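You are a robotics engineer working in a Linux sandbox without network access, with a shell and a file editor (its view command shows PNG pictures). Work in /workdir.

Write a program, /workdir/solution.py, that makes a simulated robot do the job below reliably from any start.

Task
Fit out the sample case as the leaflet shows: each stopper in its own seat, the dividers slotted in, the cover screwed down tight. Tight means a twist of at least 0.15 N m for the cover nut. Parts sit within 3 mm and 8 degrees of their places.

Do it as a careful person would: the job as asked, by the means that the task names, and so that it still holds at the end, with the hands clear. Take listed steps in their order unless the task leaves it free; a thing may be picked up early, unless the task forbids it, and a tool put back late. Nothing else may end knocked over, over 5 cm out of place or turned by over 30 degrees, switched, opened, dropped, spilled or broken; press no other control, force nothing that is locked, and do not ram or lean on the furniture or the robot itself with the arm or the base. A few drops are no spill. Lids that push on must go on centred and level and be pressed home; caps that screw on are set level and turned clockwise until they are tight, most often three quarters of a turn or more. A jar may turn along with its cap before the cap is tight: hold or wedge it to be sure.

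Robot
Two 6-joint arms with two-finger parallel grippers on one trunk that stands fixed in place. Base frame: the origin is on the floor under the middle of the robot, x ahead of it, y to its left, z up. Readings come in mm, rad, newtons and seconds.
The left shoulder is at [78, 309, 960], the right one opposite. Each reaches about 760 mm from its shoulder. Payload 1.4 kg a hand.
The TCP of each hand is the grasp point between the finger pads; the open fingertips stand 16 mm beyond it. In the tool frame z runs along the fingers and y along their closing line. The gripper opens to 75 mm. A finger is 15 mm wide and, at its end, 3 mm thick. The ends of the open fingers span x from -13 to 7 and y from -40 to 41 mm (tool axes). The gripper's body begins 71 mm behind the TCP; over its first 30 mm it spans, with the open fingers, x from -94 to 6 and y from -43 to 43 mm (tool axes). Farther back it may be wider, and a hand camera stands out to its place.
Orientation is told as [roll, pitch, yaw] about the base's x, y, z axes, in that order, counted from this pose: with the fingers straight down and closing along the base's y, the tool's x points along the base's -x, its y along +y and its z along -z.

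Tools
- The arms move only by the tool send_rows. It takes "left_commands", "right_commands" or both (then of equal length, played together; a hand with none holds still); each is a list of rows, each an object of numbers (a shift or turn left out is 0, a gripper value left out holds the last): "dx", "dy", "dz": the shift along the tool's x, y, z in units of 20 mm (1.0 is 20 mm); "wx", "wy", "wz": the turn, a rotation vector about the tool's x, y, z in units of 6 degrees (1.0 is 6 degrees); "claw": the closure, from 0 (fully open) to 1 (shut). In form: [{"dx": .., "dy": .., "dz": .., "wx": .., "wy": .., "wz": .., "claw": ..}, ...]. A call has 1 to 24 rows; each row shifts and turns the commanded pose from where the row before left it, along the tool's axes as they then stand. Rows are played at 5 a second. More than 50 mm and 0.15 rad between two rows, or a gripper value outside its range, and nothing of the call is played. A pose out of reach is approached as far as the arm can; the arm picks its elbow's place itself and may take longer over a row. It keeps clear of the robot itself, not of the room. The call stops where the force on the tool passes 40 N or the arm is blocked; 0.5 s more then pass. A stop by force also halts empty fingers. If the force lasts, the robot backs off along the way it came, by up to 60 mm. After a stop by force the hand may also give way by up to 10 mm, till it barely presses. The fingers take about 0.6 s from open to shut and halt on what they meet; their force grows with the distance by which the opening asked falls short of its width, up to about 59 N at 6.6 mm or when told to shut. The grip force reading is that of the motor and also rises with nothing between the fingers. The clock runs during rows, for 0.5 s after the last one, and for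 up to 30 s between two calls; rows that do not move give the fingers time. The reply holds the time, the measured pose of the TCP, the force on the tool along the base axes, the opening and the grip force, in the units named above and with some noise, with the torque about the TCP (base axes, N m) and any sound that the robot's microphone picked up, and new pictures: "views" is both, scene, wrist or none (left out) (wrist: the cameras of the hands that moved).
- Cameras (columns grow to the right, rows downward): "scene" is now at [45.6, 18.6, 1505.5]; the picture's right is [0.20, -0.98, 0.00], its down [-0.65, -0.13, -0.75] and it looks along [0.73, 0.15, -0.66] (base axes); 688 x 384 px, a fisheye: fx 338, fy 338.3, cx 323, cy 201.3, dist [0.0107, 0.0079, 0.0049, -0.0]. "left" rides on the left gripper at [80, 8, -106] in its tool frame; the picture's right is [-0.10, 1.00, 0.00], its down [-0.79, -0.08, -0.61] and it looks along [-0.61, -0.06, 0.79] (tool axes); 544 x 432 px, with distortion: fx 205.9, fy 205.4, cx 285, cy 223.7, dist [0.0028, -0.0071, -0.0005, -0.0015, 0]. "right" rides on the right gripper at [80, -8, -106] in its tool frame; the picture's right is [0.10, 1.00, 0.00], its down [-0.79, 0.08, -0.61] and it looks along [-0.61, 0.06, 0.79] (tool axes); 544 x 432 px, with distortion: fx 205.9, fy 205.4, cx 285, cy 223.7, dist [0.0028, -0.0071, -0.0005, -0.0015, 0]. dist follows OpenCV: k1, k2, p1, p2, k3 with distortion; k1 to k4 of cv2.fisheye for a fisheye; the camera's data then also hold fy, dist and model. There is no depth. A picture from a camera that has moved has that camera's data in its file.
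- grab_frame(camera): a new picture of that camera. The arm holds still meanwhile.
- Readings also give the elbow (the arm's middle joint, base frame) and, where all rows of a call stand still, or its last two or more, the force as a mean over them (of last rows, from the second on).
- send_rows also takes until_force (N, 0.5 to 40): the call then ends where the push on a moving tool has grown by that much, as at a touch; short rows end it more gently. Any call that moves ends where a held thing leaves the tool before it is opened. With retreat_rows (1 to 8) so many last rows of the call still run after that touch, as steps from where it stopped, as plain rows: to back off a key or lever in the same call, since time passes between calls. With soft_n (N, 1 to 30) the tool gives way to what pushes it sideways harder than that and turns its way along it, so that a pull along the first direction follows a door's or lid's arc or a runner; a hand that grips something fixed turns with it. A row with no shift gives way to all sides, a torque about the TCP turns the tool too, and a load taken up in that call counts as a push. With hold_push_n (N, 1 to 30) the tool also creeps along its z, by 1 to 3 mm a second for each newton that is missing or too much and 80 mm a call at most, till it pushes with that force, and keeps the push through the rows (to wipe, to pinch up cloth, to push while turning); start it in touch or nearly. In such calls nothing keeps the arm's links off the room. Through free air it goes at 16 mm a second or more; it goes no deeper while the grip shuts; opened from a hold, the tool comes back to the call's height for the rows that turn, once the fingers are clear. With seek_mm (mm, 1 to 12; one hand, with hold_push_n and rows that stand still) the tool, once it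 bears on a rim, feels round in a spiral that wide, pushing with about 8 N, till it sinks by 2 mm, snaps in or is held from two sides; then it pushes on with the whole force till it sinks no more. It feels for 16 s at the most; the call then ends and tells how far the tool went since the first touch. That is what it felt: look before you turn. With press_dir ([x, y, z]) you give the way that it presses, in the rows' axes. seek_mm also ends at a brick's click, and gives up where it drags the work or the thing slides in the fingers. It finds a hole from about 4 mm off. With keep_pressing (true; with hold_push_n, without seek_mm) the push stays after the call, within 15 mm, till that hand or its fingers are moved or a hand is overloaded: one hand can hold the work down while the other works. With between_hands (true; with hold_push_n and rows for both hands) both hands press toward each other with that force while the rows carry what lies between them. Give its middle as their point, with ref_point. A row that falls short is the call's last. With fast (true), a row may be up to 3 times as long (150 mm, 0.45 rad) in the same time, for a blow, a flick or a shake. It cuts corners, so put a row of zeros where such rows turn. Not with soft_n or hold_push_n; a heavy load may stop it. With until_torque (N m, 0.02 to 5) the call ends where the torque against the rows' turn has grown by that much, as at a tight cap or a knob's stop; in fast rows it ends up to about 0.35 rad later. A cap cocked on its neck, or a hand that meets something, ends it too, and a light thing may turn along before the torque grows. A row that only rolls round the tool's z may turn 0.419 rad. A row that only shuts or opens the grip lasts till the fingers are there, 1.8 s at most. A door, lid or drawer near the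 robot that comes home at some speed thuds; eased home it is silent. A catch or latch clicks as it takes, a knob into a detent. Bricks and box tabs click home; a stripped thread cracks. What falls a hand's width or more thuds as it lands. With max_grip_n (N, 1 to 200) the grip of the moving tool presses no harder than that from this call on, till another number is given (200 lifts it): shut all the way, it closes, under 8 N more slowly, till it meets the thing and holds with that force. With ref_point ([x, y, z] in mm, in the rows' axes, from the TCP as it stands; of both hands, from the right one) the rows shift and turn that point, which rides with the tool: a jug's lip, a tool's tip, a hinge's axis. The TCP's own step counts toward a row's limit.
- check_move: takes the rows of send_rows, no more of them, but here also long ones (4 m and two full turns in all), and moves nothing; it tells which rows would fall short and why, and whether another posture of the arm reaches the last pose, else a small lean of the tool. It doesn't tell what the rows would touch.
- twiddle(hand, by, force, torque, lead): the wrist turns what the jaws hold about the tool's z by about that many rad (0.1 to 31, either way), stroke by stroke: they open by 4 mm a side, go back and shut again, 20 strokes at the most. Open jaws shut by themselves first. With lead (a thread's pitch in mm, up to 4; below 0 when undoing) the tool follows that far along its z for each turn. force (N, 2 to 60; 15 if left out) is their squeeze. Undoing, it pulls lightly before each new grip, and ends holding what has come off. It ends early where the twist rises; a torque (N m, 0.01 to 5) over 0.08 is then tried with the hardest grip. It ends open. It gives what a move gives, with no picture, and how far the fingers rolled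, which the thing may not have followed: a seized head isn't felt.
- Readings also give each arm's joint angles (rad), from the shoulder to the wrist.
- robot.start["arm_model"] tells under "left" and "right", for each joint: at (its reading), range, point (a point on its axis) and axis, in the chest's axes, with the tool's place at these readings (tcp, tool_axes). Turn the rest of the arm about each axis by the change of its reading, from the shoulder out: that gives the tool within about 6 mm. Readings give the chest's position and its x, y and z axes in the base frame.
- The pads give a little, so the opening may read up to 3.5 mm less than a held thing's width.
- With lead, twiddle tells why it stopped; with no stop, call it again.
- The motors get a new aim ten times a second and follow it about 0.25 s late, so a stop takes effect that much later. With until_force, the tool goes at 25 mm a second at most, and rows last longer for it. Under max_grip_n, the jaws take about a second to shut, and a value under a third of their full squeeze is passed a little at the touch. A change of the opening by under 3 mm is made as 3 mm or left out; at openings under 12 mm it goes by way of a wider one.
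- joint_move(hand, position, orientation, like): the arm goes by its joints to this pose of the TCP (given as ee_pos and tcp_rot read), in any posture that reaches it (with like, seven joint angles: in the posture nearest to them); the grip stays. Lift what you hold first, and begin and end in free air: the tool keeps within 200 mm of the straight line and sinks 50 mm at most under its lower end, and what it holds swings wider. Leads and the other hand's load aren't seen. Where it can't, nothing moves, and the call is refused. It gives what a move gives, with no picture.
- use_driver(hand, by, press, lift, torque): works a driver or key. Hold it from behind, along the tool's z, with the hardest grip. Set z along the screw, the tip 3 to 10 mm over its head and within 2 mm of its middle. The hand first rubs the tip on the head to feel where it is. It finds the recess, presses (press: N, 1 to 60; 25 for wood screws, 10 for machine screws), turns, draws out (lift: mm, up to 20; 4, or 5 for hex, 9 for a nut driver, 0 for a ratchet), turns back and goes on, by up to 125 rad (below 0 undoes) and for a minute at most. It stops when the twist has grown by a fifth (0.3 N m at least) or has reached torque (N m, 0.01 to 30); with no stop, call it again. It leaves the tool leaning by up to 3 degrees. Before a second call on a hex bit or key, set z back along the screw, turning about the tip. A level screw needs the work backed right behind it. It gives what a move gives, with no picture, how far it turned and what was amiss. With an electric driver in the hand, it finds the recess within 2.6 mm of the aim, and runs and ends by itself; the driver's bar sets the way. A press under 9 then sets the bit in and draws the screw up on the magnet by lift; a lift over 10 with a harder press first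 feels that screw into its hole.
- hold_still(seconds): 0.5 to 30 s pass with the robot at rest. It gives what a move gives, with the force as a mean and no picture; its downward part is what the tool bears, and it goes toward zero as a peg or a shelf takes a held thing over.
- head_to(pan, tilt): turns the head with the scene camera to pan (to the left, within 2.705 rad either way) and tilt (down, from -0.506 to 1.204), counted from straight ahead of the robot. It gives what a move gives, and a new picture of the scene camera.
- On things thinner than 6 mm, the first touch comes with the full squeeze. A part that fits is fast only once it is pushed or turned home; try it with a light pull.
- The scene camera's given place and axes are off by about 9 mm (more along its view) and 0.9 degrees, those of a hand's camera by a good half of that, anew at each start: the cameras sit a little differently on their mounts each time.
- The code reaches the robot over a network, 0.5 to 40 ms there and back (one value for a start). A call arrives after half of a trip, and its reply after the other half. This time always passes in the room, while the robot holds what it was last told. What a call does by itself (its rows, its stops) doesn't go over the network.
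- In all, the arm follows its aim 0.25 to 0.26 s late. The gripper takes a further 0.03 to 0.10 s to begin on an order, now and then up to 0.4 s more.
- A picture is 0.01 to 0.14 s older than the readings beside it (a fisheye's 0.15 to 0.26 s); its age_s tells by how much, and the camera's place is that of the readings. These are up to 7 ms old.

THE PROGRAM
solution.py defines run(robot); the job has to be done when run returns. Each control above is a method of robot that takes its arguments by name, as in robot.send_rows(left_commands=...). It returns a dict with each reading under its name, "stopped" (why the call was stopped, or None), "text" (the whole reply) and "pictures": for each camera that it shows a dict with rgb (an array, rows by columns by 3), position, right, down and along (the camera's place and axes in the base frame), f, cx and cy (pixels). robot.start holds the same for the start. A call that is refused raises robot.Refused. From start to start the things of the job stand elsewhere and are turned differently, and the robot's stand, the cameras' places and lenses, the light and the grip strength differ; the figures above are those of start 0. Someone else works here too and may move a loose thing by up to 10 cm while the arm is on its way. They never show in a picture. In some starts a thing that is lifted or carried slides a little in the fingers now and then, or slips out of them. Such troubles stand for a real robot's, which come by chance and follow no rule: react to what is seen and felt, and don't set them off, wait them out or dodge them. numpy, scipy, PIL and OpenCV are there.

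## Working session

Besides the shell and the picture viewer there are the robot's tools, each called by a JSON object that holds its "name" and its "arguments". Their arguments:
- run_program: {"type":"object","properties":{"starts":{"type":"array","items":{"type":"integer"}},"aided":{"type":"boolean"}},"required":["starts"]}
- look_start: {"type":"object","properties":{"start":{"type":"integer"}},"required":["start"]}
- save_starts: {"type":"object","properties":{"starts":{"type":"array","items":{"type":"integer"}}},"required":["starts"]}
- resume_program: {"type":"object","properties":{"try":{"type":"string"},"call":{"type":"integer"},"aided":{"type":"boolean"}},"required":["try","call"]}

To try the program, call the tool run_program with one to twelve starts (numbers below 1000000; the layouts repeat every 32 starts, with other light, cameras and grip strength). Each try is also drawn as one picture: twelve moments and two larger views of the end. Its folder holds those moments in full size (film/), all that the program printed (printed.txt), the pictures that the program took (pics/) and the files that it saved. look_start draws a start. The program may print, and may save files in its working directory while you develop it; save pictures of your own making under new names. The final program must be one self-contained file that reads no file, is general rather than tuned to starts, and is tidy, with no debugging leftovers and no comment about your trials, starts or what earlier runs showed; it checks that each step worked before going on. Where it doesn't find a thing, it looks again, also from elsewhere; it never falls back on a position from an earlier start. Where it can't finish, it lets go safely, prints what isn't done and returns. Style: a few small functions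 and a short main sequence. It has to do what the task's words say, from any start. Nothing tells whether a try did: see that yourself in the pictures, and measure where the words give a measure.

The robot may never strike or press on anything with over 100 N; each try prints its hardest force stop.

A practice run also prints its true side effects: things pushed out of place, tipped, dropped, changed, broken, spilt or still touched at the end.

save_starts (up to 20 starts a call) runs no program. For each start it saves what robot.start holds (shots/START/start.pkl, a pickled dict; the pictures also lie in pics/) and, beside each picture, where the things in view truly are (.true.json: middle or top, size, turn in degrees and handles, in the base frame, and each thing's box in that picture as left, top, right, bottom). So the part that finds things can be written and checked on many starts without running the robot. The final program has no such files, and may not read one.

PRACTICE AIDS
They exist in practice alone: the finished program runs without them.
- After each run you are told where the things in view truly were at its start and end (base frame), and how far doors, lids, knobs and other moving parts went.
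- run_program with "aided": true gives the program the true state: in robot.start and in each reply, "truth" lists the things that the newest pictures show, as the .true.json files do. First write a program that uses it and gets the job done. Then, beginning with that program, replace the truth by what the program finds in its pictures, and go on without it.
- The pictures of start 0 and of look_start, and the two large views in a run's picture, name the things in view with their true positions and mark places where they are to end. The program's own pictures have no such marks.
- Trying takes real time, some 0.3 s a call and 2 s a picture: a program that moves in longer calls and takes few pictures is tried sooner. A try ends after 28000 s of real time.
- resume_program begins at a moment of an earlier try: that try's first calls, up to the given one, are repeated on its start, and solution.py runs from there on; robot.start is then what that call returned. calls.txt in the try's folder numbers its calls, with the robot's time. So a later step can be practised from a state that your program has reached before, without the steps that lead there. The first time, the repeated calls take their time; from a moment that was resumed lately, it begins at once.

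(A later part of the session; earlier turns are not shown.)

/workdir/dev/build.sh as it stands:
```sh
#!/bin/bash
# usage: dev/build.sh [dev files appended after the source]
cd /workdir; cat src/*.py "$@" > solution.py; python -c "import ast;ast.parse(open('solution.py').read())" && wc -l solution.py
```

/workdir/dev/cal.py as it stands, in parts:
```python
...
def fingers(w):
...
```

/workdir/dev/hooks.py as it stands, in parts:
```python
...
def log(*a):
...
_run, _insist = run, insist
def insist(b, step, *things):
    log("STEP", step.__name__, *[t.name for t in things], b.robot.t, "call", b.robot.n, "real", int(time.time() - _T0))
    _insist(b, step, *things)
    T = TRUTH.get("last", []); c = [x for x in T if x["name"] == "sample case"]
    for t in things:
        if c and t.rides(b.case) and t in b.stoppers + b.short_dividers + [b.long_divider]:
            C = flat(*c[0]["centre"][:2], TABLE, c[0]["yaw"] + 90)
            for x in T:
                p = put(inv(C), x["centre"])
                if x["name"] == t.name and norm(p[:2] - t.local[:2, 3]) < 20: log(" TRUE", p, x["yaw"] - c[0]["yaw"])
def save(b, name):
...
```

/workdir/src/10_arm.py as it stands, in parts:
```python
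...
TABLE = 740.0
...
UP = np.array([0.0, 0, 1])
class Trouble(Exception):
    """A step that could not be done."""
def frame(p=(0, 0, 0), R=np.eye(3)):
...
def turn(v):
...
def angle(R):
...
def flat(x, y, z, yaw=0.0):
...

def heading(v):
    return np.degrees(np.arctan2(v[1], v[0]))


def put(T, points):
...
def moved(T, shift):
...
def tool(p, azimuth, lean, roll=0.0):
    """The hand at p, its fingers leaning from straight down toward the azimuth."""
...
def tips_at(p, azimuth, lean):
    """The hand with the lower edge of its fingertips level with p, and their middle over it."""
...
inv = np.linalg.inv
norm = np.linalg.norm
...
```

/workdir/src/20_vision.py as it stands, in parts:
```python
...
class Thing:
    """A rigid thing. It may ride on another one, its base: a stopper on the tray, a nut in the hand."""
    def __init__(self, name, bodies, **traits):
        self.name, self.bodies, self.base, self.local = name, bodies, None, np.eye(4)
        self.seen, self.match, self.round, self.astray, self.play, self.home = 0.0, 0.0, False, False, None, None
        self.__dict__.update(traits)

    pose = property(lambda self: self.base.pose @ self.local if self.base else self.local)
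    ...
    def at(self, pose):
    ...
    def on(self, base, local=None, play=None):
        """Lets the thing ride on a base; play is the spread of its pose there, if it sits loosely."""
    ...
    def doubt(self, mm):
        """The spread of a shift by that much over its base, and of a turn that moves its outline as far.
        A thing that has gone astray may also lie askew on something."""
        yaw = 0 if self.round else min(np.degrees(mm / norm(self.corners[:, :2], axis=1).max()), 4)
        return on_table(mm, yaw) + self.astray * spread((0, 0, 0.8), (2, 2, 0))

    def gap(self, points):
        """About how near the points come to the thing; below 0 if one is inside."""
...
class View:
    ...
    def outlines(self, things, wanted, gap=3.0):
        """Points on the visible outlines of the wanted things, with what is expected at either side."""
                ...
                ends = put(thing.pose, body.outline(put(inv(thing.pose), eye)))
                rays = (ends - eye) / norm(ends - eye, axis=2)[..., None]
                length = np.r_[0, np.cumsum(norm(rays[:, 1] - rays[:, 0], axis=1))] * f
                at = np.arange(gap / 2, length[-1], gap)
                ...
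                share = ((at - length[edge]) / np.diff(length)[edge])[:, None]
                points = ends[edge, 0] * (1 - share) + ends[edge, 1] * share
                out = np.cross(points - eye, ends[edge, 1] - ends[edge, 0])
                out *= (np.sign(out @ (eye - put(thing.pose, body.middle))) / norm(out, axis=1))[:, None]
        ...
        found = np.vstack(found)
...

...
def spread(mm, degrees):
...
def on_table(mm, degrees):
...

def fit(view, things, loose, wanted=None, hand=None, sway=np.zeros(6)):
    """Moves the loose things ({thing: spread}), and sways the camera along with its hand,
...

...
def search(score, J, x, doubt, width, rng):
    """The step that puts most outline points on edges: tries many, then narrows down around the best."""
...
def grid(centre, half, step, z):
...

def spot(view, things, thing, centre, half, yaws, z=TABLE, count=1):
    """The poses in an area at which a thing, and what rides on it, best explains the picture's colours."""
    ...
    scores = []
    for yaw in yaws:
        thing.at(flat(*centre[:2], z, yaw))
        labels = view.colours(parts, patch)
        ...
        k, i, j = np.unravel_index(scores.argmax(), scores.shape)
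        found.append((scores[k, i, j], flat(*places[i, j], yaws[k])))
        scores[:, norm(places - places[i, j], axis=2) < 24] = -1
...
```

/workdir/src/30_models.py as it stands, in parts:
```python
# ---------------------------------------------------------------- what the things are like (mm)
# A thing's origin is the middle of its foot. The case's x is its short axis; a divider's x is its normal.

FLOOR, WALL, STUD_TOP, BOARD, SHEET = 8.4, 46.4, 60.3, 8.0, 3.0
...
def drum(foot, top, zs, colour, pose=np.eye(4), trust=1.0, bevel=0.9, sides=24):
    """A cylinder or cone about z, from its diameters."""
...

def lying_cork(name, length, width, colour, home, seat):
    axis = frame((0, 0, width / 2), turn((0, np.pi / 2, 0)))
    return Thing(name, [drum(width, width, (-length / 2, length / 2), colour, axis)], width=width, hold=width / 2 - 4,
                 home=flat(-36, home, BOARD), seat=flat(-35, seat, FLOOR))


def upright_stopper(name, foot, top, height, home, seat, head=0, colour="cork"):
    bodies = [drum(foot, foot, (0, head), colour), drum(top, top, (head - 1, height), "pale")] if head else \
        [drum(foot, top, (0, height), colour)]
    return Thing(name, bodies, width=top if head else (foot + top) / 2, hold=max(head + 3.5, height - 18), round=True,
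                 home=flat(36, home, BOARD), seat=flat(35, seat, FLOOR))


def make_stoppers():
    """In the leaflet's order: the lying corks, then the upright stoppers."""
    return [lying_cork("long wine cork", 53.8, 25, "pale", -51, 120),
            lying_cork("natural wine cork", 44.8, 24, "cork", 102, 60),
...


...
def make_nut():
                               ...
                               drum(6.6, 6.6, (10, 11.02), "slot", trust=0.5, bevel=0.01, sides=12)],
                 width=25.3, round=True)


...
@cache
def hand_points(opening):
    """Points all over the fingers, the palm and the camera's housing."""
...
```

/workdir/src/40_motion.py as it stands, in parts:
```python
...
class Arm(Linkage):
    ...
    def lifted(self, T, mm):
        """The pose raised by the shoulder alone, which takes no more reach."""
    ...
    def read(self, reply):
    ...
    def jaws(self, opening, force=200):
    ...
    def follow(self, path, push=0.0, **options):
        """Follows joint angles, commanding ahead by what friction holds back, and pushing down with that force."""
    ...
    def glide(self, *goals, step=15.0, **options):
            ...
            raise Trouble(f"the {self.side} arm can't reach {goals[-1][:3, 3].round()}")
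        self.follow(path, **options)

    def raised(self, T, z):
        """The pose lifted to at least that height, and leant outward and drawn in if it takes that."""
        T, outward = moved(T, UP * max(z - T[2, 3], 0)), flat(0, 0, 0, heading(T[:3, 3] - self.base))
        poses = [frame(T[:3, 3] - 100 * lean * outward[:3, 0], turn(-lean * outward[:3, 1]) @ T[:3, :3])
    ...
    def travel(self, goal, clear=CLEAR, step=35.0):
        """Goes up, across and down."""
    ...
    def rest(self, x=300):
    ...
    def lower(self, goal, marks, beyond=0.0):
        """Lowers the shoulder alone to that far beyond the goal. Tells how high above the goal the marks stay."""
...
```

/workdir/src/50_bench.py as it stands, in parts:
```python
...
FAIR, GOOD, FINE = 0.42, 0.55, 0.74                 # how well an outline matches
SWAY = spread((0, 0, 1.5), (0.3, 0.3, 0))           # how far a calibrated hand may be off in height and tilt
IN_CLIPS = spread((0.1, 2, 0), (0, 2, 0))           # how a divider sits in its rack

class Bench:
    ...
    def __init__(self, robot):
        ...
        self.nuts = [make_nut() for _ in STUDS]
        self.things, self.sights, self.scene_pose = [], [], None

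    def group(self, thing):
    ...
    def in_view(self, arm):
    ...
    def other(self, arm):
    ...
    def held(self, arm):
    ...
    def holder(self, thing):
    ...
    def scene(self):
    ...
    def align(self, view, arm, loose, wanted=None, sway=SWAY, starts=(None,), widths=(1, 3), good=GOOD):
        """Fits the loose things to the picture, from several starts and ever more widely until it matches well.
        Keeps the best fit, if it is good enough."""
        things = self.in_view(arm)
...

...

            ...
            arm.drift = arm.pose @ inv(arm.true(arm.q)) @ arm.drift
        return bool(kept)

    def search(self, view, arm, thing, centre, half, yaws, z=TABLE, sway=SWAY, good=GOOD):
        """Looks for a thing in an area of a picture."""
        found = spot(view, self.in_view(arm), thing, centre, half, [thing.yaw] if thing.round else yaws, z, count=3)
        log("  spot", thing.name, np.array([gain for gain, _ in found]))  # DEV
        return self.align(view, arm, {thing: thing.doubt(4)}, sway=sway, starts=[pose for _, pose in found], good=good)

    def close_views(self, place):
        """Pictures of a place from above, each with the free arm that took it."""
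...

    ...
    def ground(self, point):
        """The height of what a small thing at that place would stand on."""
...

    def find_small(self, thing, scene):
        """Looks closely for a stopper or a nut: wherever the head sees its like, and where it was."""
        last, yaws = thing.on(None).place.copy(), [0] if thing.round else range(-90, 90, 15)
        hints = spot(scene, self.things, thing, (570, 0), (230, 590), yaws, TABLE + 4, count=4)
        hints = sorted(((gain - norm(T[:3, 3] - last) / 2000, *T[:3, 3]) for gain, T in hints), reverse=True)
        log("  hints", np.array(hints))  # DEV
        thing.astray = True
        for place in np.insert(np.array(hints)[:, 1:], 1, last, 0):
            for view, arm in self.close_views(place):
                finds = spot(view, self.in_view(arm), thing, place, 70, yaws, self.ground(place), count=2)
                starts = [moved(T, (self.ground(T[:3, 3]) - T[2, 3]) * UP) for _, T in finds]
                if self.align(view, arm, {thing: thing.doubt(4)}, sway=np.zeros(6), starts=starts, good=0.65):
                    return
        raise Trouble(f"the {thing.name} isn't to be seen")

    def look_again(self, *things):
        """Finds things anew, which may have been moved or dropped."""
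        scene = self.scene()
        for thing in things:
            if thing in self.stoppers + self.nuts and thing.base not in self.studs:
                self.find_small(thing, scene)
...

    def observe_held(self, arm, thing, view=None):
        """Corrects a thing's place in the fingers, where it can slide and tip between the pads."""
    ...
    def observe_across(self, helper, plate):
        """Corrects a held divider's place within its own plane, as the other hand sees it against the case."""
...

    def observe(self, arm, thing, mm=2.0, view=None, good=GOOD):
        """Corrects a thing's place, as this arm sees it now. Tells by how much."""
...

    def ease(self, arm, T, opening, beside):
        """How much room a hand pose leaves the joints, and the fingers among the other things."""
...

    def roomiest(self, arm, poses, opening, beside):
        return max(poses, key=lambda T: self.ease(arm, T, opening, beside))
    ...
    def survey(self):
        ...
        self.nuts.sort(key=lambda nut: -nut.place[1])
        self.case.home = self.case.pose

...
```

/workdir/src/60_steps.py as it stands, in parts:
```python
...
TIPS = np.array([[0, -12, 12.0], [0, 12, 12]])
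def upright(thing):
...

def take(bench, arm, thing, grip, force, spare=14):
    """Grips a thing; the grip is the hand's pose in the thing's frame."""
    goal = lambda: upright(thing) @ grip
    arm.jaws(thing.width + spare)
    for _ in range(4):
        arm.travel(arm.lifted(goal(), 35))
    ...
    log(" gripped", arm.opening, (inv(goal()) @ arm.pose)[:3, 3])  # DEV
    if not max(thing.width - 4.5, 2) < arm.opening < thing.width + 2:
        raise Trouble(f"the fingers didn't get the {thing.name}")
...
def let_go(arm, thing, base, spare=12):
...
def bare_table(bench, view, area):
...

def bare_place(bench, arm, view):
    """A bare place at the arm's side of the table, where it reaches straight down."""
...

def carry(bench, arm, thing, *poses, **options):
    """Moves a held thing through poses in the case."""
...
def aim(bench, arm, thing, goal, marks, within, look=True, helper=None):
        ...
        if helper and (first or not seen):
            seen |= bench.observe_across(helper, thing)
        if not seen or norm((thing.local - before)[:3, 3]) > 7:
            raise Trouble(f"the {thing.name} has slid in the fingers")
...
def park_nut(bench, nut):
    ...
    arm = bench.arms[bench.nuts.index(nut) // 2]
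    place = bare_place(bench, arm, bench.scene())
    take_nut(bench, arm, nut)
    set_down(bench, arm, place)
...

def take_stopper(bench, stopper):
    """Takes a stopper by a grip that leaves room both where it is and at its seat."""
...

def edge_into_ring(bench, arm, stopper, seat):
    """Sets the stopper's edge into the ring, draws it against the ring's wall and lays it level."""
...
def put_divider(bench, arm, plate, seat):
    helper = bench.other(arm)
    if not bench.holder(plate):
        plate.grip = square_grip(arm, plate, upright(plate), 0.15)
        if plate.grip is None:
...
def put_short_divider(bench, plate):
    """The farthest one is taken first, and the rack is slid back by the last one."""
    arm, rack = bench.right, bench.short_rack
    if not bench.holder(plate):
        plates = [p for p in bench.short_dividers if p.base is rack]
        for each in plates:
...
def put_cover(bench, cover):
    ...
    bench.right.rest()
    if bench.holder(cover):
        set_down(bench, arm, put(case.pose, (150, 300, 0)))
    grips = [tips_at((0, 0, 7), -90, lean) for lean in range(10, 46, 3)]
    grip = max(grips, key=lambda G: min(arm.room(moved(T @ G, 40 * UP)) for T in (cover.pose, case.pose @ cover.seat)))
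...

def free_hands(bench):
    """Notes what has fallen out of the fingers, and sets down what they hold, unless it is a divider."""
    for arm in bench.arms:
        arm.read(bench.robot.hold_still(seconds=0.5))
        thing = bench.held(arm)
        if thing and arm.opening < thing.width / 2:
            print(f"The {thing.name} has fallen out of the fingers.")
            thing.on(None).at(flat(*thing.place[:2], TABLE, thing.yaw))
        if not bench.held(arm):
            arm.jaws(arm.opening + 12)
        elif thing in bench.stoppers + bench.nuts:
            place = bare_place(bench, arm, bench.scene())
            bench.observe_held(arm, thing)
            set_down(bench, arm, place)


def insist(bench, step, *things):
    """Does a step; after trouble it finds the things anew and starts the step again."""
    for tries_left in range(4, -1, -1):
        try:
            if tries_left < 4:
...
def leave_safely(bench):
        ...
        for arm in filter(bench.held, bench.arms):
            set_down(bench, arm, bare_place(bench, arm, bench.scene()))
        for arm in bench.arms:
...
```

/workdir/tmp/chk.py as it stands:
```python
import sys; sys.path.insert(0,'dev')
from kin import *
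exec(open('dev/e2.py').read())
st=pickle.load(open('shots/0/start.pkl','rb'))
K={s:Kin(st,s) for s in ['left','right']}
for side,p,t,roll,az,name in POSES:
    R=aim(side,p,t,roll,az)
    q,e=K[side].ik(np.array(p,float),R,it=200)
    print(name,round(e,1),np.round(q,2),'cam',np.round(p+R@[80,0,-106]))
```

View /workdir/tmp/b.png

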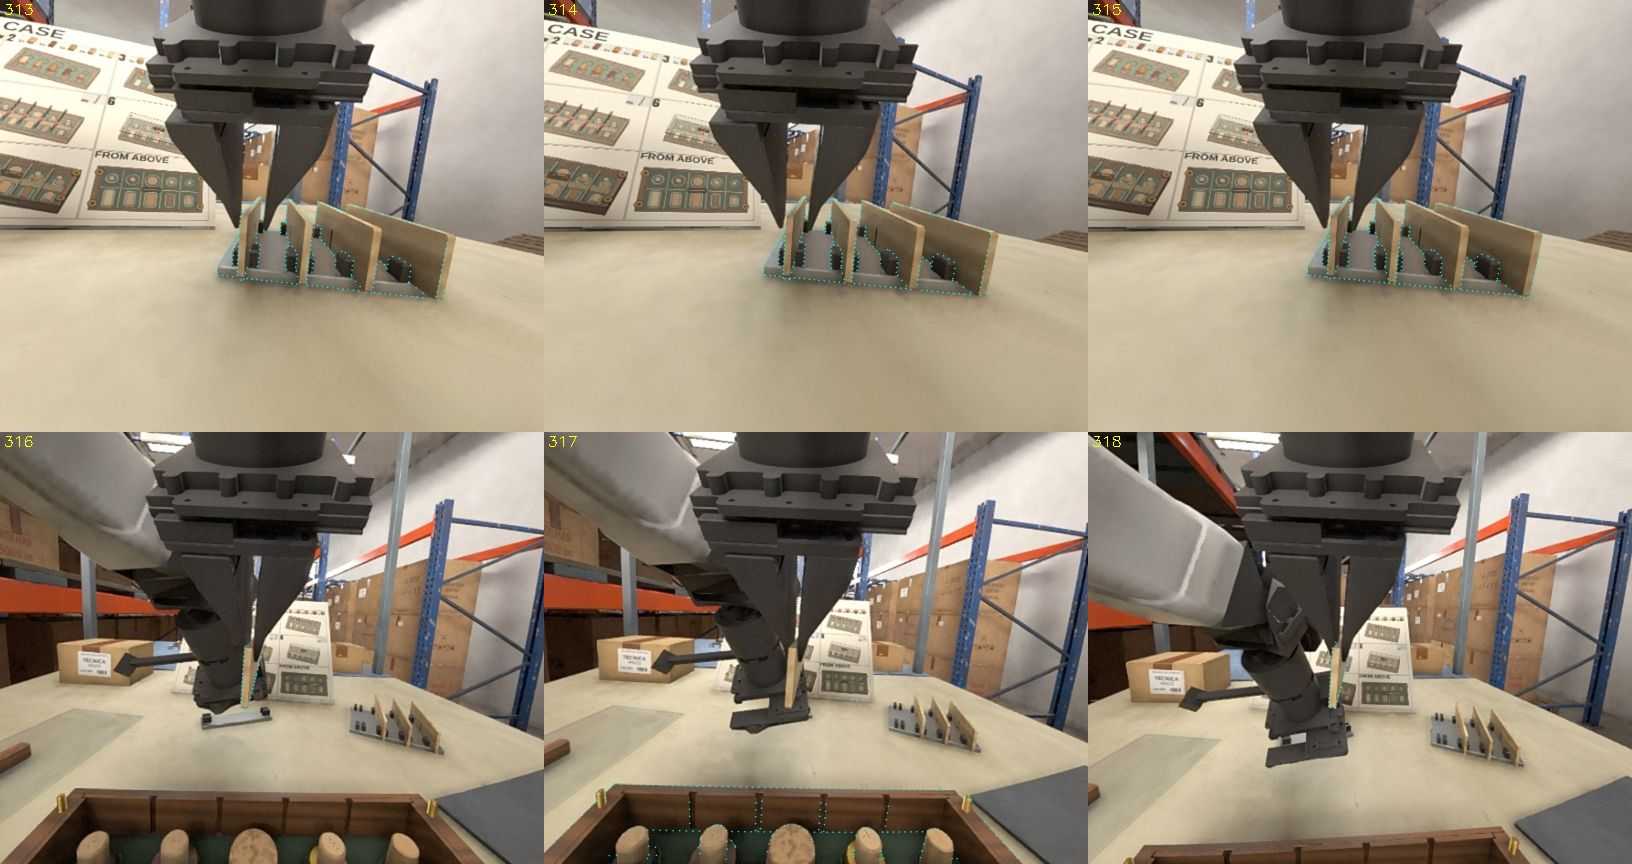

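View /workdir/tmp/a.png

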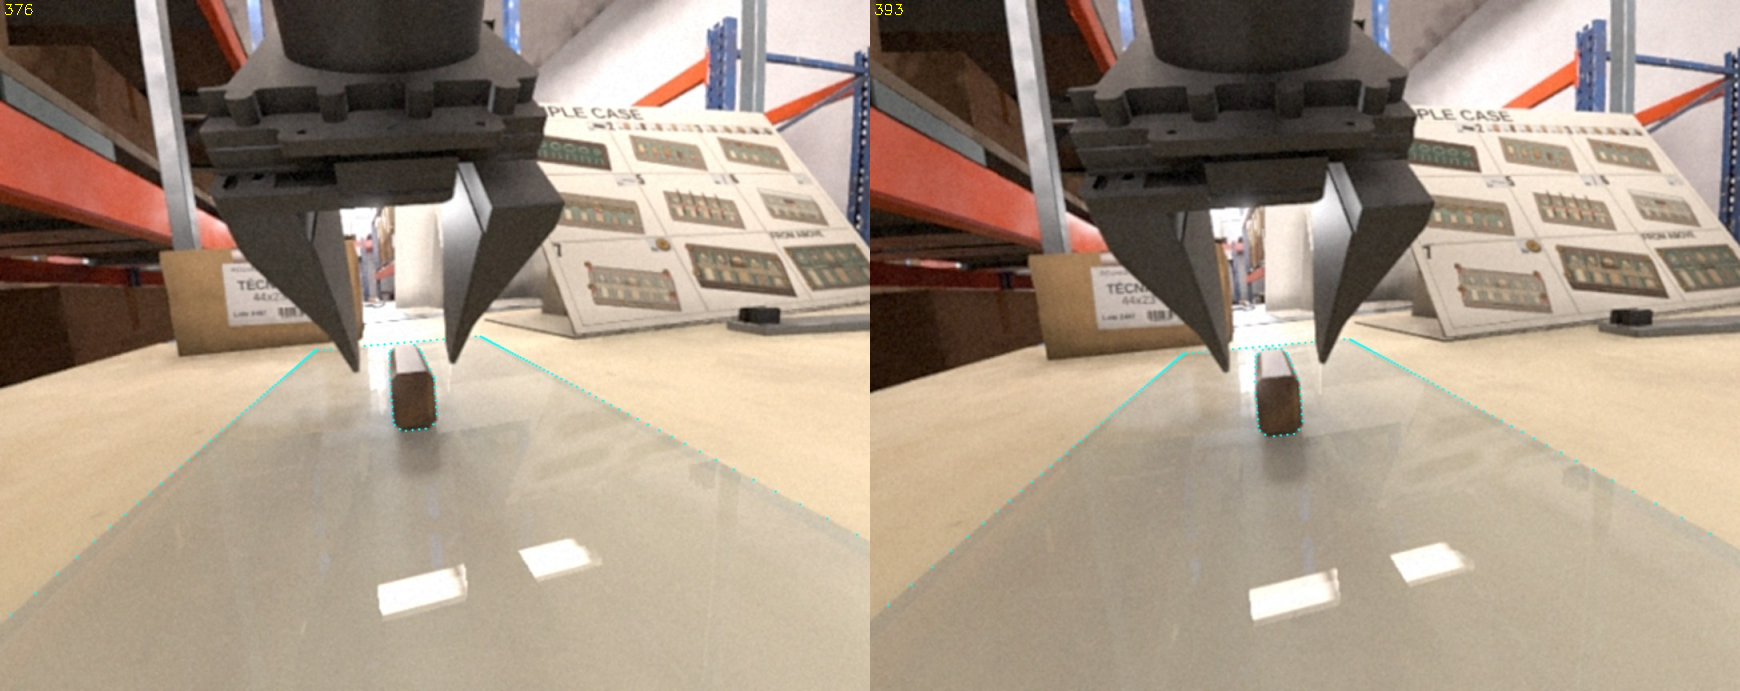

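```bash
cd /workdir && cat dev/r2.py; cat dev/lay.py | head -20; for s in 6 7; do Q=0.5 W=330 dev/lg.sh 040_start$s 0 200 | grep -E "^fork|^hook|turn_back|TROUBLE the short|put_long"; done
```

```text
exec(open('/workdir/dev/dv.py').read()); __name__='x'; exec(open('/workdir/dev/lay.py').read())
def mk(n):
    class A(Arm):
        def sync(s): pass
    rb=start(n); global Arm0
    b=Bench.__new__(Bench); g=globals(); old=g['Arm']; g['Arm']=A; Bench.__init__(b,rb); g['Arm']=old
    Y=LAY[n]; b.case.at(flat(440,0,740)); b.tray.at(Y['tray']); b.long_rack.at(Y['long']); b.short_rack.at(Y['short']); b.cover.at(flat(640,310,740,90))
    b.things+=[b.case,b.tray,b.long_rack,b.short_rack,b.long_divider,b.cover]+b.short_dividers
    return b
for n in range(32):
    b=mk(n); t=time.time(); o=[]
    b.long_rack.at(moved(b.long_rack.pose,(5,0,0)))
    for a in b.arms:
        c,G,w,sh=plan_hook(b,a,b.long_divider); o.append('%s %.0f'%(a.side[0],c)+(' sw%d'%next(y for y in range(60) if square_grip(a,b.long_divider,swung(upright(b.long_divider),-face(a,b.long_divider)*y)) is not None) if G is not None else ''))
    t1=time.time()-t; t=time.time(); a=b.right; P=b.short_dividers; [face(a,p) for p in P]; home=b.short_rack.pose; b.things.remove(b.long_divider)
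    try:
        H=handy_place(b,a,b.short_rack,P); d=inv(home)@H
        k=next(k for k in range(20,-1,-1) if square_grip(a,P[0],between(H,home,k/20)@P[0].local) is not None); e=inv(home)@between(H,home,k/20)
        o.append('short yaw %.0f -> turn %.0f shift %s left %.0f %.0f'%(heading(home[:,0]),heading(d[:,0]),(H-home)[:2,3].round(),heading(e[:,0]),norm(e[:2,3])))
    except Trouble as e: o.append(str(e))
    print(n,*o,'%.1f %.1f'%(t1,time.time()-t))
exec(open('/workdir/dev/dv.py').read())
import json
class Rb: pass
def start(n):
    rb=Rb(); rb.start=pickle.load(open(f'/workdir/shots/{n}/start.pkl','rb')); return rb
def layout(n):
    tr={}
    for f in glob.glob(f'/workdir/shots/{n}/**/*.true.json',recursive=True):
        d=json.load(open(f)); d=d if isinstance(d,list) else d.get('things',d)
        for t in d: tr.setdefault(t['name'],{})[tuple(t['centre'])]=t
    one=lambda k:list(tr[k].values())[0]
    P=lambda k:flat(*one(k)['centre'][:2],740,one(k)['yaw']+90)
    c=(np.array(one('plastic-top stopper')['centre'])+one('short wine cork')['centre'])/2
    sd=np.array(sorted(tr['short divider']))
    yaw=one('short divider')['yaw']+90; r=sd[0]+54*np.array([np.cos(np.radians(yaw)),np.sin(np.radians(yaw)),0])
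    return dict(case=P('sample case'),long=P('long divider'),tray=flat(c[0],c[1],740,one('jar bung')['yaw']+90),short=flat(r[0],r[1],740,yaw),n=len(sd))
LAY=[layout(n) for n in range(32)]
if __name__=='__main__':
    for n,L in enumerate(LAY): print(n,' '.join('%s(%4.0f,%4.0f,%3.0f)'%(k,*L[k][:2,3],heading(L[k][:,0])) for k in ('case','long','tray','short')),L['n'])
STEP put_long_divider long divider 609.70 call 491 real 498 | rack [728.49 -49.05 740.] -5.19 [0. -0.69 8.] [-0. -4.18 -0.]
hook right 68.57 [0.35 0.61 -0.71] 30 [-61.96 15.92 0.] P2(0.40 0.42 h 20.8) | rack [711.51 -48.2 740.] -24.44 [0.03 -1.28 8.] [-0. -4.21 -0.]
hook right 12.65 [0.15 0.57 -0.81] 30 [-15.18 7.35 0.] P2(0.46 0.60 h 26.7) | rack [709.56 -47.85 740.] -27.88 [0.06 -1.36 8.] [-0. -4.31 -0.]
STEP turn_back long rack 700.40 call 564 real 587 | off home 22.23 [-22.3 6.31 0.] P3(0.40 1.55 h 18.2) | off home 12.86 [-10.77 -3.38 0.]
fork 10 [681.38 -302.14 740.] -11.90 P2(1.82 1.73 h 24.8) | turned [689.56 -312.78 740.] -22.41 3.10 [0. -0.49 0.] | dragged 21 [681.27 -305.67 740.] -62.17 [681.38 -302.14 740.] -63.90
fork 0 [681.41 -301.36 740.] -61.36 P2(0.59 1.00 h 25.2) | turned [681.49 -303.62 740.] -61.21 3.10 [0. 0.31 0.] | dragged 17 [688.73 -303.43 740.] -22.99 [681.38 -302.14 740.] -11.90
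STEP turn_back short rack 983.30 call 799 real 961 | off home 11.46 [6.89 -1.7 0.]
STEP put_long_divider long divider 585.50 call 482 real 477 | rack [716.3 58.77 740.] -4.79 [0. -0.19 8.] [-0. -0.78 -0.]
hook right 76.19 [0.34 0.73 -0.59] 42 [-62.07 15.48 0.] P1(1.96 0.96 h 21.2) | rack [698.43 60.53 740.] -26.13 [0.01 -1.83 8.] [-0. -4.7 -0.]
STEP turn_back long rack 677.00 call 563 real 581 | off home 21.10 [-17.97 6.1 0.] P2(2.15 2.24 h 10.9) | off home 15.47 [0.3 0.27 0.]
fork 32 [763.82 -297.01 740.] 19.29 P3(0.70 1.99 h 27.0) | turned [768.56 -267.03 740.] 50.45 3.40 [2.15 -0. 179.99] 253:shor.35 254:shor.38 | spot short rack [0.26 0.15 0.08] 255:shor.37 257:shor.41 258:shor.44 259:shor.15 260:shor.35
TROUBLE the short divider isn't where it was 722.00 | [261] trouble scene | [262] trouble left 9.50 | [263] trouble right 20.30
TROUBLE the short divider has slid in the fingers 773.20 | [283] trouble scene | [284] trouble left 74.30 | [285] trouble right 3.20
fork 0 [750.91 -294. 740.] 79.32 P2(1.98 0.74 h 22.3) | turned [750.81 -293.39 740.] 79.48 3.40 [-1.04 0. 180.] | dragged 11 [764.67 -295.05 740.] 51.17 [763.82 -297.01 740.] 19.29
STEP turn_back short rack 1042.80 call 867 real 1084 | off home -31.97 [0.46 2.97 0.] P1(2.80 1.30 h 17.3)
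```

```bash
cd /workdir && grep -E "fit" runs/040_start7/log.txt | sed -n '/\[276\]/,/\[292\]/p' | tr -s ' ' | tr '\n' ';'; python dev/m.py 040_start7 3 0.55 252 253 258 279 282 284
```

```text
 [276] fit case 0.80 n=505; [277] fit short divi 0.47 n=29; [278] fit short divi 0.77 n=27; [279] fit case 0.83 n=535; [280] fit case 0.90 n=142; [281] fit short divi 0.33 n=59; [282] fit short divi 0.83 n=62; [286] fit case 0.85 n=436; [287] fit short divi 0.70 n=42; [288] fit short divi 0.70 n=40; [289] fit short divi 0.70 n=40; [290] fit case 0.83 n=462; [291] fit short divi 0.71 n=21; [292] fit short divi 0.62 n=23;
```

View /workdir/tmp/a.png

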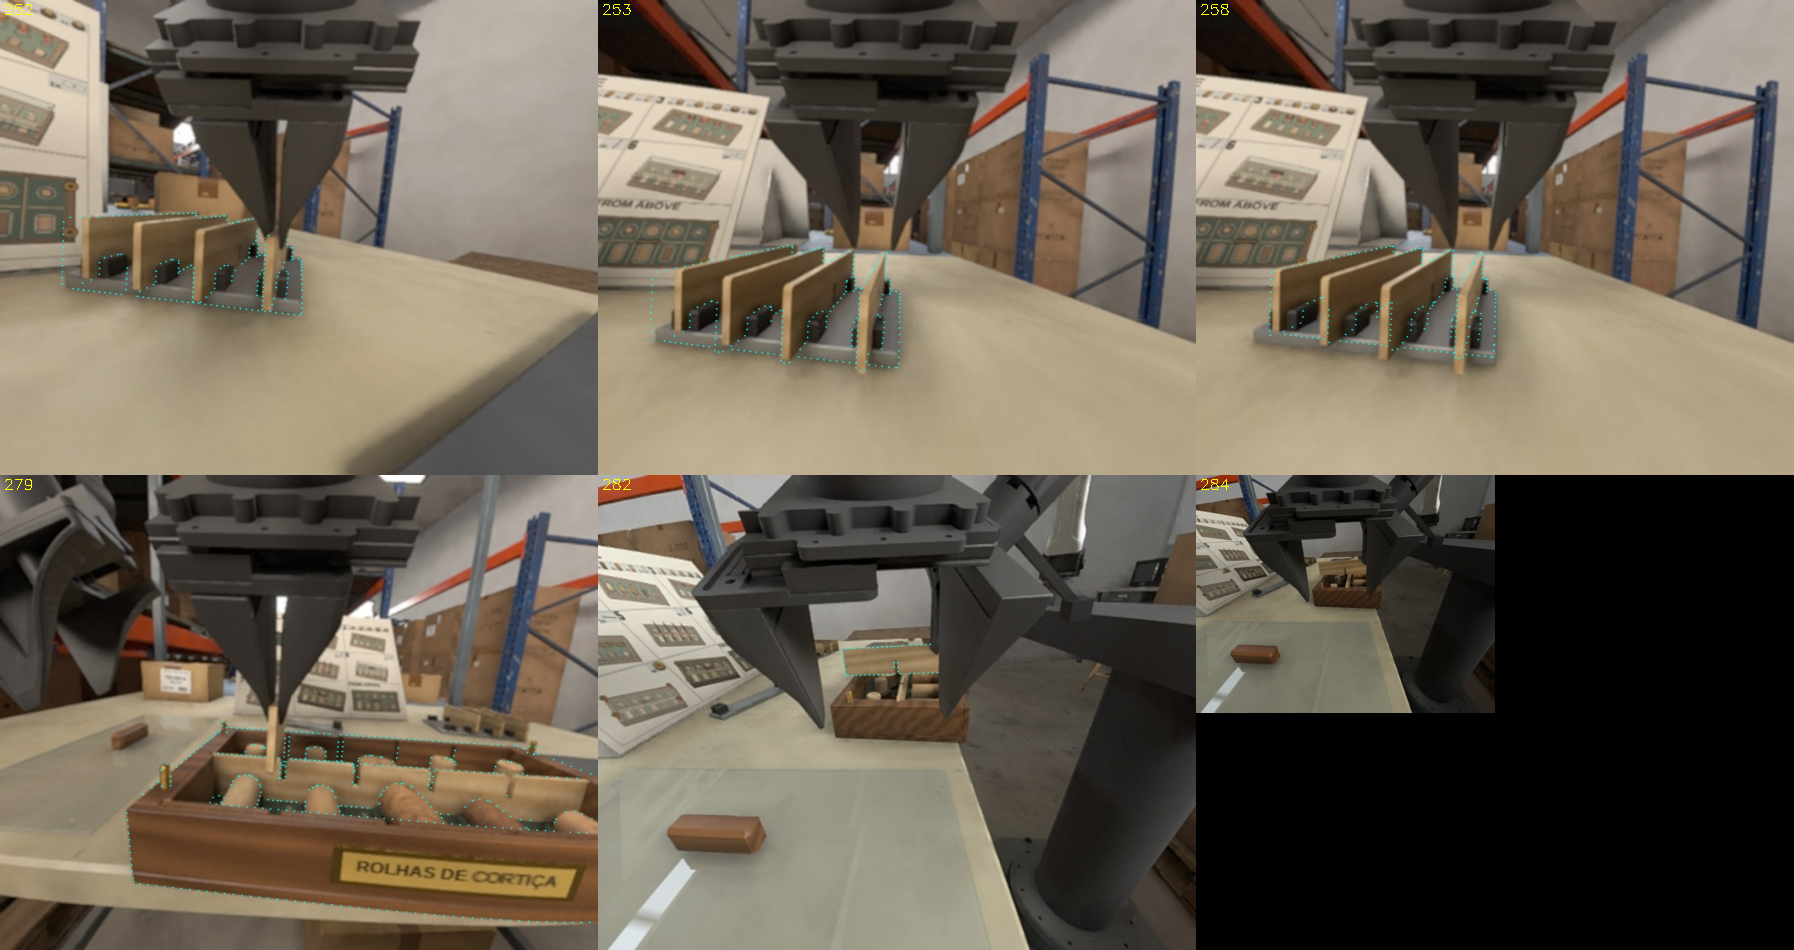

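```bash
cd /workdir && cp -r src tmp/src_b && cat > dev/ed.py <<'E'
A, V, M, N, B, S, H = ['/workdir/' + p for p in ('src/10_arm.py', 'src/20_vision.py', 'src/30_models.py', 'src/40_motion.py', 'src/50_bench.py', 'src/60_steps.py', 'dev/hooks.py')]
def sub(path, old, new, count=1):
    s = open(path).read()
    assert old in s, (path, old[:70])
    assert count == 0 or s.count(old) == count, (s.count(old), old[:70])
    open(path, 'w').write(s.replace(old, new))
def span(path, first, after, new):
    s = open(path).read(); a = s.index(first); b = s.index(after, a + 1) if after else len(s)
    open(path, 'w').write(s[:a] + new + s[b:])
E
python - <<'E'
exec(open('/workdir/dev/ed.py').read())
# perspective-true sampling
sub(V, '''                rays = (ends - eye) / norm(ends - eye, axis=2)[..., None]
''', '''                depth = norm(ends - eye, axis=2)[..., None]
                rays = (ends - eye) / depth
''')
sub(V, '''                points = ends[edge, 0] * (1 - share) + ends[edge, 1] * share
''', '''                weights = np.stack([1 - share, share], 1) / depth[edge]
                points = (ends[edge] * weights).sum(1) / weights.sum(1)
''')
sub(V, '''        self.seen, self.match, self.round, self.astray, self.play, self.home = 0.0, 0.0, False, False, None, None
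''', '''        self.seen, self.match, self.round, self.astray, self.play, self.home = 0.0, 0.0, False, False, None, None
        self.rests = [np.eye(4)]        # the ways in which it can lie on the ground
''')
sub(V, '''        return on_table(mm, yaw) + self.astray * spread((0, 0, 0.8), (2, 2, 0))''',
'''        up = np.abs(self.pose[2, :3])
        return spread(mm - 0.6 * mm * up, 3 * (1 - self.axis)) if self.astray else on_table(mm, yaw)''')
sub(V, 'def spot(view, things, thing, centre, half, yaws, z=TABLE, count=1):', 'def spot(view, things, thing, centre, half, stances, z=TABLE, count=1):')
sub(V, '''    for yaw in yaws:
        thing.at(flat(*centre[:2], z, yaw))''', '''    for stance in stances:
        thing.at(flat(*centre[:2], z) @ stance)''')
sub(V, 'flat(*places[i, j], yaws[k])', 'flat(*places[i, j]) @ stances[k]')
sub(A, '''def heading(v):''', '''def turns(yaws):
    return [flat(0, 0, 0, yaw) for yaw in yaws]


def heading(v):''')
span(M, 'def lying_cork', 'def make_stoppers', '''def lying_cork(name, length, width, colour, home, seat):
    body = drum(width, width, (-length / 2, length / 2), colour, frame((0, 0, width / 2), turn((0, np.pi / 2, 0))))
    return Thing(name, [body], width=width, hold=width / 2 - 4, axis=np.eye(3)[0], stances=turns(range(-90, 90, 15)),
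                 home=flat(-36, home, BOARD), seat=flat(-35, seat, FLOOR))


def upright_stopper(name, foot, top, height, home, seat, head=0, colour="cork"):
    bodies = [drum(foot, foot, (0, head), colour), drum(top, top, (head - 1, height), "pale")] if head else \\
        [drum(foot, top, (0, height), colour)]
    toppled = frame((0, height / 2, foot / 2), turn((np.pi / 2 + 0.4 * (foot - top) / height, 0, 0)))
    return Thing(name, bodies, width=top if head else (foot + top) / 2, hold=max(head + 3.5, height - 18), round=True,
                 axis=UP, stances=[np.eye(4)] + [T @ toppled for T in turns(range(0, 360, 20))],
                 home=flat(36, home, BOARD), seat=flat(35, seat, FLOOR))


''')
sub(M, '''                 width=25.3, round=True)''', '''                 width=25.3, round=True, axis=UP, stances=[np.eye(4)])''')
sub(V, '''        self.rests = [np.eye(4)]        # the ways in which it can lie on the ground
''', '')
sub(M, "# A thing's origin is the middle of its foot. The case's x is its short axis; a divider's x is its normal.",
 "# A thing's origin is the middle of its foot. The case's x is its short axis; a divider's x is its normal.\n# The stances of a small thing are the ways in which it can come to lie.")
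sub(N, '''        self.follow(path, **options)

    def raised''', '''        self.follow(path, **options)
        if norm((self.pose - goals[-1])[:3, 3]) > 50:
            raise Trouble(f"the {self.side} arm is held up")

    def raised''')
span(B, '    def search(self', '    def close_views', '''    def search(self, view, arm, thing, centre, half, yaws, z=TABLE, sway=SWAY, good=GOOD):
        """Looks for a thing in an area of a picture."""
        found = spot(view, self.in_view(arm), thing, centre, half, turns(yaws), z, count=3)
        log("  spot", thing.name, np.array([gain for gain, _ in found]))  # DEV
        return self.align(view, arm, {thing: thing.doubt(4)}, sway=sway, starts=[pose for _, pose in found], good=good)

''')
span(B, '    def find_small(self', '    def look_again', '''    def find_small(self, thing, scene):
        """Looks closely for a stopper or a nut: wherever the head sees its like, and where it was."""
        last = thing.on(None).place.copy()
        hints = spot(scene, self.things, thing, (570, 0), (230, 590), thing.stances, TABLE + 4, count=4)
        hints = sorted(((gain - norm(T[:3, 3] - last) / 2000, *T[:3, 3]) for gain, T in hints), reverse=True)
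        log("  hints", *np.array(hints)[:, :3])  # DEV
        thing.astray = True
        for place in np.insert(np.array(hints)[:, 1:], 1, last, 0):
            for view, arm in self.close_views(place):
                for gain, pose in spot(view, self.in_view(arm), thing, place, 70, thing.stances, self.ground(place), count=2):
                    thing.at(moved(pose, (self.ground(pose[:3, 3]) - self.ground(place)) * UP))
                    log("  gain", gain, thing.place, thing.pose[2, 2])  # DEV
                    if gain > 0.02 and self.align(view, arm, {thing: thing.doubt(4)}, sway=STEADY, good=0.65) and thing.seen > 15:
                        return
        thing.at(flat(*last))
        raise Trouble(f"the {thing.name} isn't to be seen")

''')
span(B, '    def observe(self', '    def ease', '''    def observe(self, arm, thing, mm=2.0, view=None):
        """Corrects a thing's place, as this arm sees it now, along with what it rides on. Tells by how much."""
        view, before, whole = view or arm.view(), thing.place.copy(), thing.base or thing
        seen = self.align(view, arm, {whole: whole.doubt(mm)}, good=0.2)
        if seen < GOOD and whole not in self.small_things:
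            around = whole.place, 40, whole.yaw + np.arange(-12, 13, 4)
            seen = self.search(view, arm, whole, *around, good=seen + 0.05) or seen
        plays = {t: t.play for t in self.group(whole) if t.play is not None}
        if plays:
            seen = self.align(view, arm, {whole: whole.doubt(1.5)} | plays, good=FAIR)
        elif seen and thing is not whole:
            seen = self.align(view, arm, {thing: thing.doubt(1)}, sway=STEADY)
        if seen < (GOOD if thing in self.small_things else FAIR):
            raise Trouble(f"the {thing.name} isn't where it was")
        return norm(thing.place - before)

''')
sub(B, '''        Keeps the best fit, if it is good enough."""''', '''        Keeps the best fit and tells its match, if that is good enough."""''')
sub(B, 'return bool(kept)', 'return best if kept else 0')
sub(B, '''        self.things, self.sights, self.scene_pose''', '''        self.small_things = self.stoppers + self.nuts
        self.things, self.sights, self.scene_pose''')
sub(B, 'if thing in self.stoppers + self.nuts and', 'if thing in self.small_things and')
sub(B, '''IN_CLIPS = ''', '''STEADY = np.zeros(6)
IN_CLIPS = ''')
sub(B, 'sway=np.zeros(6)', 'sway=STEADY', 0); sub(S, 'np.zeros(6)', 'STEADY', 0)
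sub(B, 'hand_points(opening)', 'hand_points(round(opening))')
import re
s = open(S).read(); s = re.sub(r'(bench\.observe\([^\n]*?), good=FAIR\)', r'\1)', s); open(S, 'w').write(s)
sub(S, '''            seen |= bench.observe_across(helper, thing)
        if not seen or norm((thing.local - before)[:3, 3]) > 7:''', '''            seen += bench.observe_across(helper, thing)
        if not seen or norm((thing.local - before)[:3, 3]) > (25 if helper else 7):''')
sub(S, '''def take(bench, arm, thing, grip, force, spare=14):
    """Grips a thing; the grip is the hand's pose in the thing's frame."""
    goal = lambda: upright(thing) @ grip
    arm.jaws(thing.width + spare)''', '''def take(bench, arm, thing, grip, force, spare=14, width=None):
    """Grips a thing; the grip is the hand's pose in the thing's upright frame."""
    goal, width = lambda: upright(thing) @ grip, width or thing.width
    arm.jaws(width + spare)''')
sub(S, 'max(thing.width - 4.5, 2) < arm.opening < thing.width + 2:', 'max(width - 4.5, 2) < arm.opening < width + 2:')
sub(S, 'arm.jaws(thing.width + spare)\n    thing.on(base)', 'arm.jaws(arm.opening + spare)\n    thing.on(base)')
span(S, 'def bare_place', 'def carry', '''def bare_place(bench, arm):
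    """A bare place at the arm's side of the table, where it reaches straight down."""
    area = grid((450, -420 * arm.sign), (120, 200), 4, TABLE)
    bare = np.pad(np.uint8(bare_table(bench, bench.scene(), area)), 1)
    room = 4 * cv2.distanceTransform(bare, cv2.DIST_L2, 5)[1:-1, 1:-1]
    worth = np.minimum(room, 50) - 0.3 * np.maximum(norm(area - arm.base, axis=2) - 500, 0) - 0.01 * np.abs(area[..., 1])
    log(" bare", room.ravel()[worth.argmax()], area.reshape(-1, 3)[worth.argmax()])  # DEV
    return frame(area.reshape(-1, 3)[worth.argmax()])


def set_down(bench, arm, place, tilt=np.eye(4)):
    """Sets down what the hand holds, turned as is handiest."""
    thing = bench.held(arm)
    poses = [place @ T @ tilt @ inv(thing.local) for T in turns(range(0, 360, 10 if thing.round else 180))]
    goal = bench.roomiest(arm, poses, arm.opening + 14, thing)
    arm.travel(moved(goal, 12 * UP))
    arm.lower(goal, TIPS, 2)
    let_go(arm, thing, None)
    thing.at(flat(*thing.place[:2], place[2, 3], thing.yaw))
    arm.glide(arm.lifted(arm.pose, 25), step=5)


''')
sub(S, '''    place = bare_place(bench, arm, bench.scene())
    take_nut''', '''    place = bare_place(bench, arm)
    take_nut''')
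span(S, 'def take_stopper', 'def edge_into_ring', '''def plan_grip(bench, stopper):
    """An arm and a grip that leave room both where the stopper is and at its seat, or None."""
    sides = range(-80, 81, 20) if stopper.round else [0, 180]
    stopper.at(stopper.pose @ flat(0, 0, 0, -stopper.yaw * stopper.round))
    options = []
    for arm, lean in product(bench.arms, range(4, 37, 4)):
        grips = [tips_at((0, 0, stopper.hold), side, lean) for side in sides]
        pick, place = (np.array([bench.ease(arm, T @ G, stopper.width + spare, stopper) for G in grips]) - 0.01 * np.abs(sides)
                       for T, spare in ((upright(stopper), 14), (bench.case.pose @ stopper.seat, 8)))
        options.append((pick.max() + place.max() - 0.12 * lean, arm, grips[pick.argmax()]))
    worth, arm, grip = max(options, key=lambda option: option[0])
    log(stopper.name, arm.side, worth, grip[:3, 2], arm.reply["t"])  # DEV
    return (arm, grip) if worth > 0 and bench.gap(upright(stopper) @ grip, stopper.width + 14, stopper) > 0.5 else None


def odd_grips(stopper):
    """Hand poses for a stopper that lies on its side, across it or by its ends, each with the width that it meets."""
    along, length = stopper.pose[:3, :3] @ stopper.axis, np.ptp(stopper.corners @ stopper.axis)
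    middle, shank = (put(stopper.pose, p) for p in ((stopper.corners.min(0) + stopper.corners.max(0)) / 2, stopper.bodies[-1].middle))
    for side, lean in product((0, 180), range(-38, 43, 8)):
        yield tips_at(middle - 4 * UP, heading(along) + side + 90, lean), length
        for share in (0,) if stopper.round else (0, -0.3, 0.3):
            yield tool(shank + share * length * along, heading(along) + side, lean) @ frame((0, 0, -12)), stopper.width


def set_straight(bench, stopper):
    """Puts a stopper that has fallen over or lies awkwardly back on the tray. If it can't be stood up in one go, it is laid down turned."""
    home, foot, options = bench.tray.pose @ stopper.home, stopper.corners[:, 0].max(), []
    grips = odd_grips(stopper) if abs(stopper.pose[2, :3] @ stopper.axis) < 0.7 else \\
        [(tips_at(stopper.place + stopper.hold * UP, side, lean), stopper.width) for side in range(0, 360, 15) for lean in range(0, 45, 8)]
    for (hand, width), arm in product(grips, bench.arms):
        pick, grip = bench.ease(arm, hand, width + 10, stopper), inv(stopper.pose) @ hand
        if pick > 0 and bench.gap(hand, width + 10, stopper) > -1.5:
            tilts = [frame(foot * np.sin(abs(tip)) * UP, turn(tip * grip[:3, 1])) for tip in (0, 0.2, -0.2, 0.36, -0.36)]
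            for tilt, cost in zip(tilts + stopper.stances[1:2], (0, 2, 2, 4, 4, 12)):
                rests = [home @ T @ tilt for T in turns(range(0, 360, 30 if stopper.round else 180))]
                place = max(bench.ease(arm, T @ grip, width + 14, stopper) for T in rests)
                options.append((pick + place - cost, arm, hand, width, tilt))
    worth, arm, hand, width, tilt = max(options, key=lambda option: option[0], default=[0] * 5)
    if worth <= 0:
        raise Trouble(f"there is no way to grip the {stopper.name}")
    log("straighten", arm.side, worth, hand[:3, 2], width, np.degrees(angle(tilt)))  # DEV
    bench.other(arm).rest()
    take(bench, arm, stopper, inv(upright(stopper)) @ hand, 10, 10, width)
    set_down(bench, arm, home, tilt)
    bench.look_again(stopper)


def take_stopper(bench, stopper):
    for _ in range(4):
        if stopper.pose[2, 2] > 0.7 and (way := plan_grip(bench, stopper)):
            bench.other(way[0]).rest()
            return take(bench, way[0], stopper, way[1], 10)
        set_straight(bench, stopper)
    raise Trouble(f"the {stopper.name} can't be set straight")


''')
span(B, '    def ease(self', '    def roomiest', '''    def gap(self, T, opening, beside):
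        """How near the hand in that pose comes to the things beside one."""
        points = put(T, hand_points(round(opening)))
        return min(t.gap(points) for t in self.things if t is not beside)

    def ease(self, arm, T, opening, beside):
        """How much room a hand pose leaves the joints, and the fingers among the other things."""
        room = min(arm.room(T), arm.room(moved(T, 30 * UP)))
        return room - 99 if room < 0.03 else min(20 * room, 7) + min(self.gap(T, opening, beside), 5)

''')
span(S, 'def free_hands', 'def insist', '''def free_hands(bench):
    """Notes what has fallen out of the fingers, and sets down what they hold, unless it is a divider."""
    for arm in bench.arms:
        arm.read(bench.robot.hold_still(seconds=0.5))
        thing = bench.held(arm)
        if thing and arm.opening < thing.width / 2:
            print(f"The {thing.name} has fallen out of the fingers.")
            thing.on(None).at(flat(*thing.place[:2], TABLE, thing.yaw))
        if not bench.held(arm):
            arm.jaws(arm.opening + 12)
        elif thing in bench.small_things:
            place = bare_place(bench, arm) if thing in bench.nuts else bench.tray.pose @ thing.home
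            arm.rest(440)
            bench.observe_held(arm, thing)
            set_down(bench, arm, place)
        elif thing is bench.cover:
            set_down(bench, arm, thing.home)


''')
sub(S, '''    if bench.holder(cover):
        set_down(bench, arm, put(case.pose, (150, 300, 0)))
''', '')
sub(B, 'self.case.home = self.case.pose', 'self.case.home, self.cover.home = self.case.pose, self.cover.pose')
sub(S, 'bare_place(bench, arm, bench.scene()))', 'bare_place(bench, arm))')
sub(S, '''    if not bench.holder(plate):
        plate.grip = square''', '''    helper.rest()
    if not bench.holder(plate):
        plate.grip = square''')
sub(S, '''    arm, rack = bench.right, bench.short_rack
''', '''    arm, rack = bench.right, bench.short_rack
    bench.left.rest()
''')
sub(S, '''    helper.rest()
    if not bench.holder(plate):
        plate.grip = square''', '''    if not bench.holder(plate):
        plate.grip = square''')
sub(H, 'log(" TRUE", p, x["yaw"] - c[0]["yaw"])', 'log(" TRUE", p.round(1), "tilt", x["tilt"])')
E
grep -n "good=" src/60_steps.py; grep -n "view=view" src/60_steps.py; dev/build.sh dev/hooks.py dev/full.py; python dev/chk.py
```

```text
560:    bench.align(view, arm, {case: case.doubt(3)}, [case, *bench.studs], good=FAIR)
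561:    bench.align(view, arm, {cover: spread((1, 1, 3), 0.5)}, sway=STEADY, good=FAIR)
273:    bench.observe(arm, bench.case, view=view)
1832 solution.py
unused: ['extra', 'load', 'os', 'renew', 'snap', 'spy', 'truth']
unused methods: []
```

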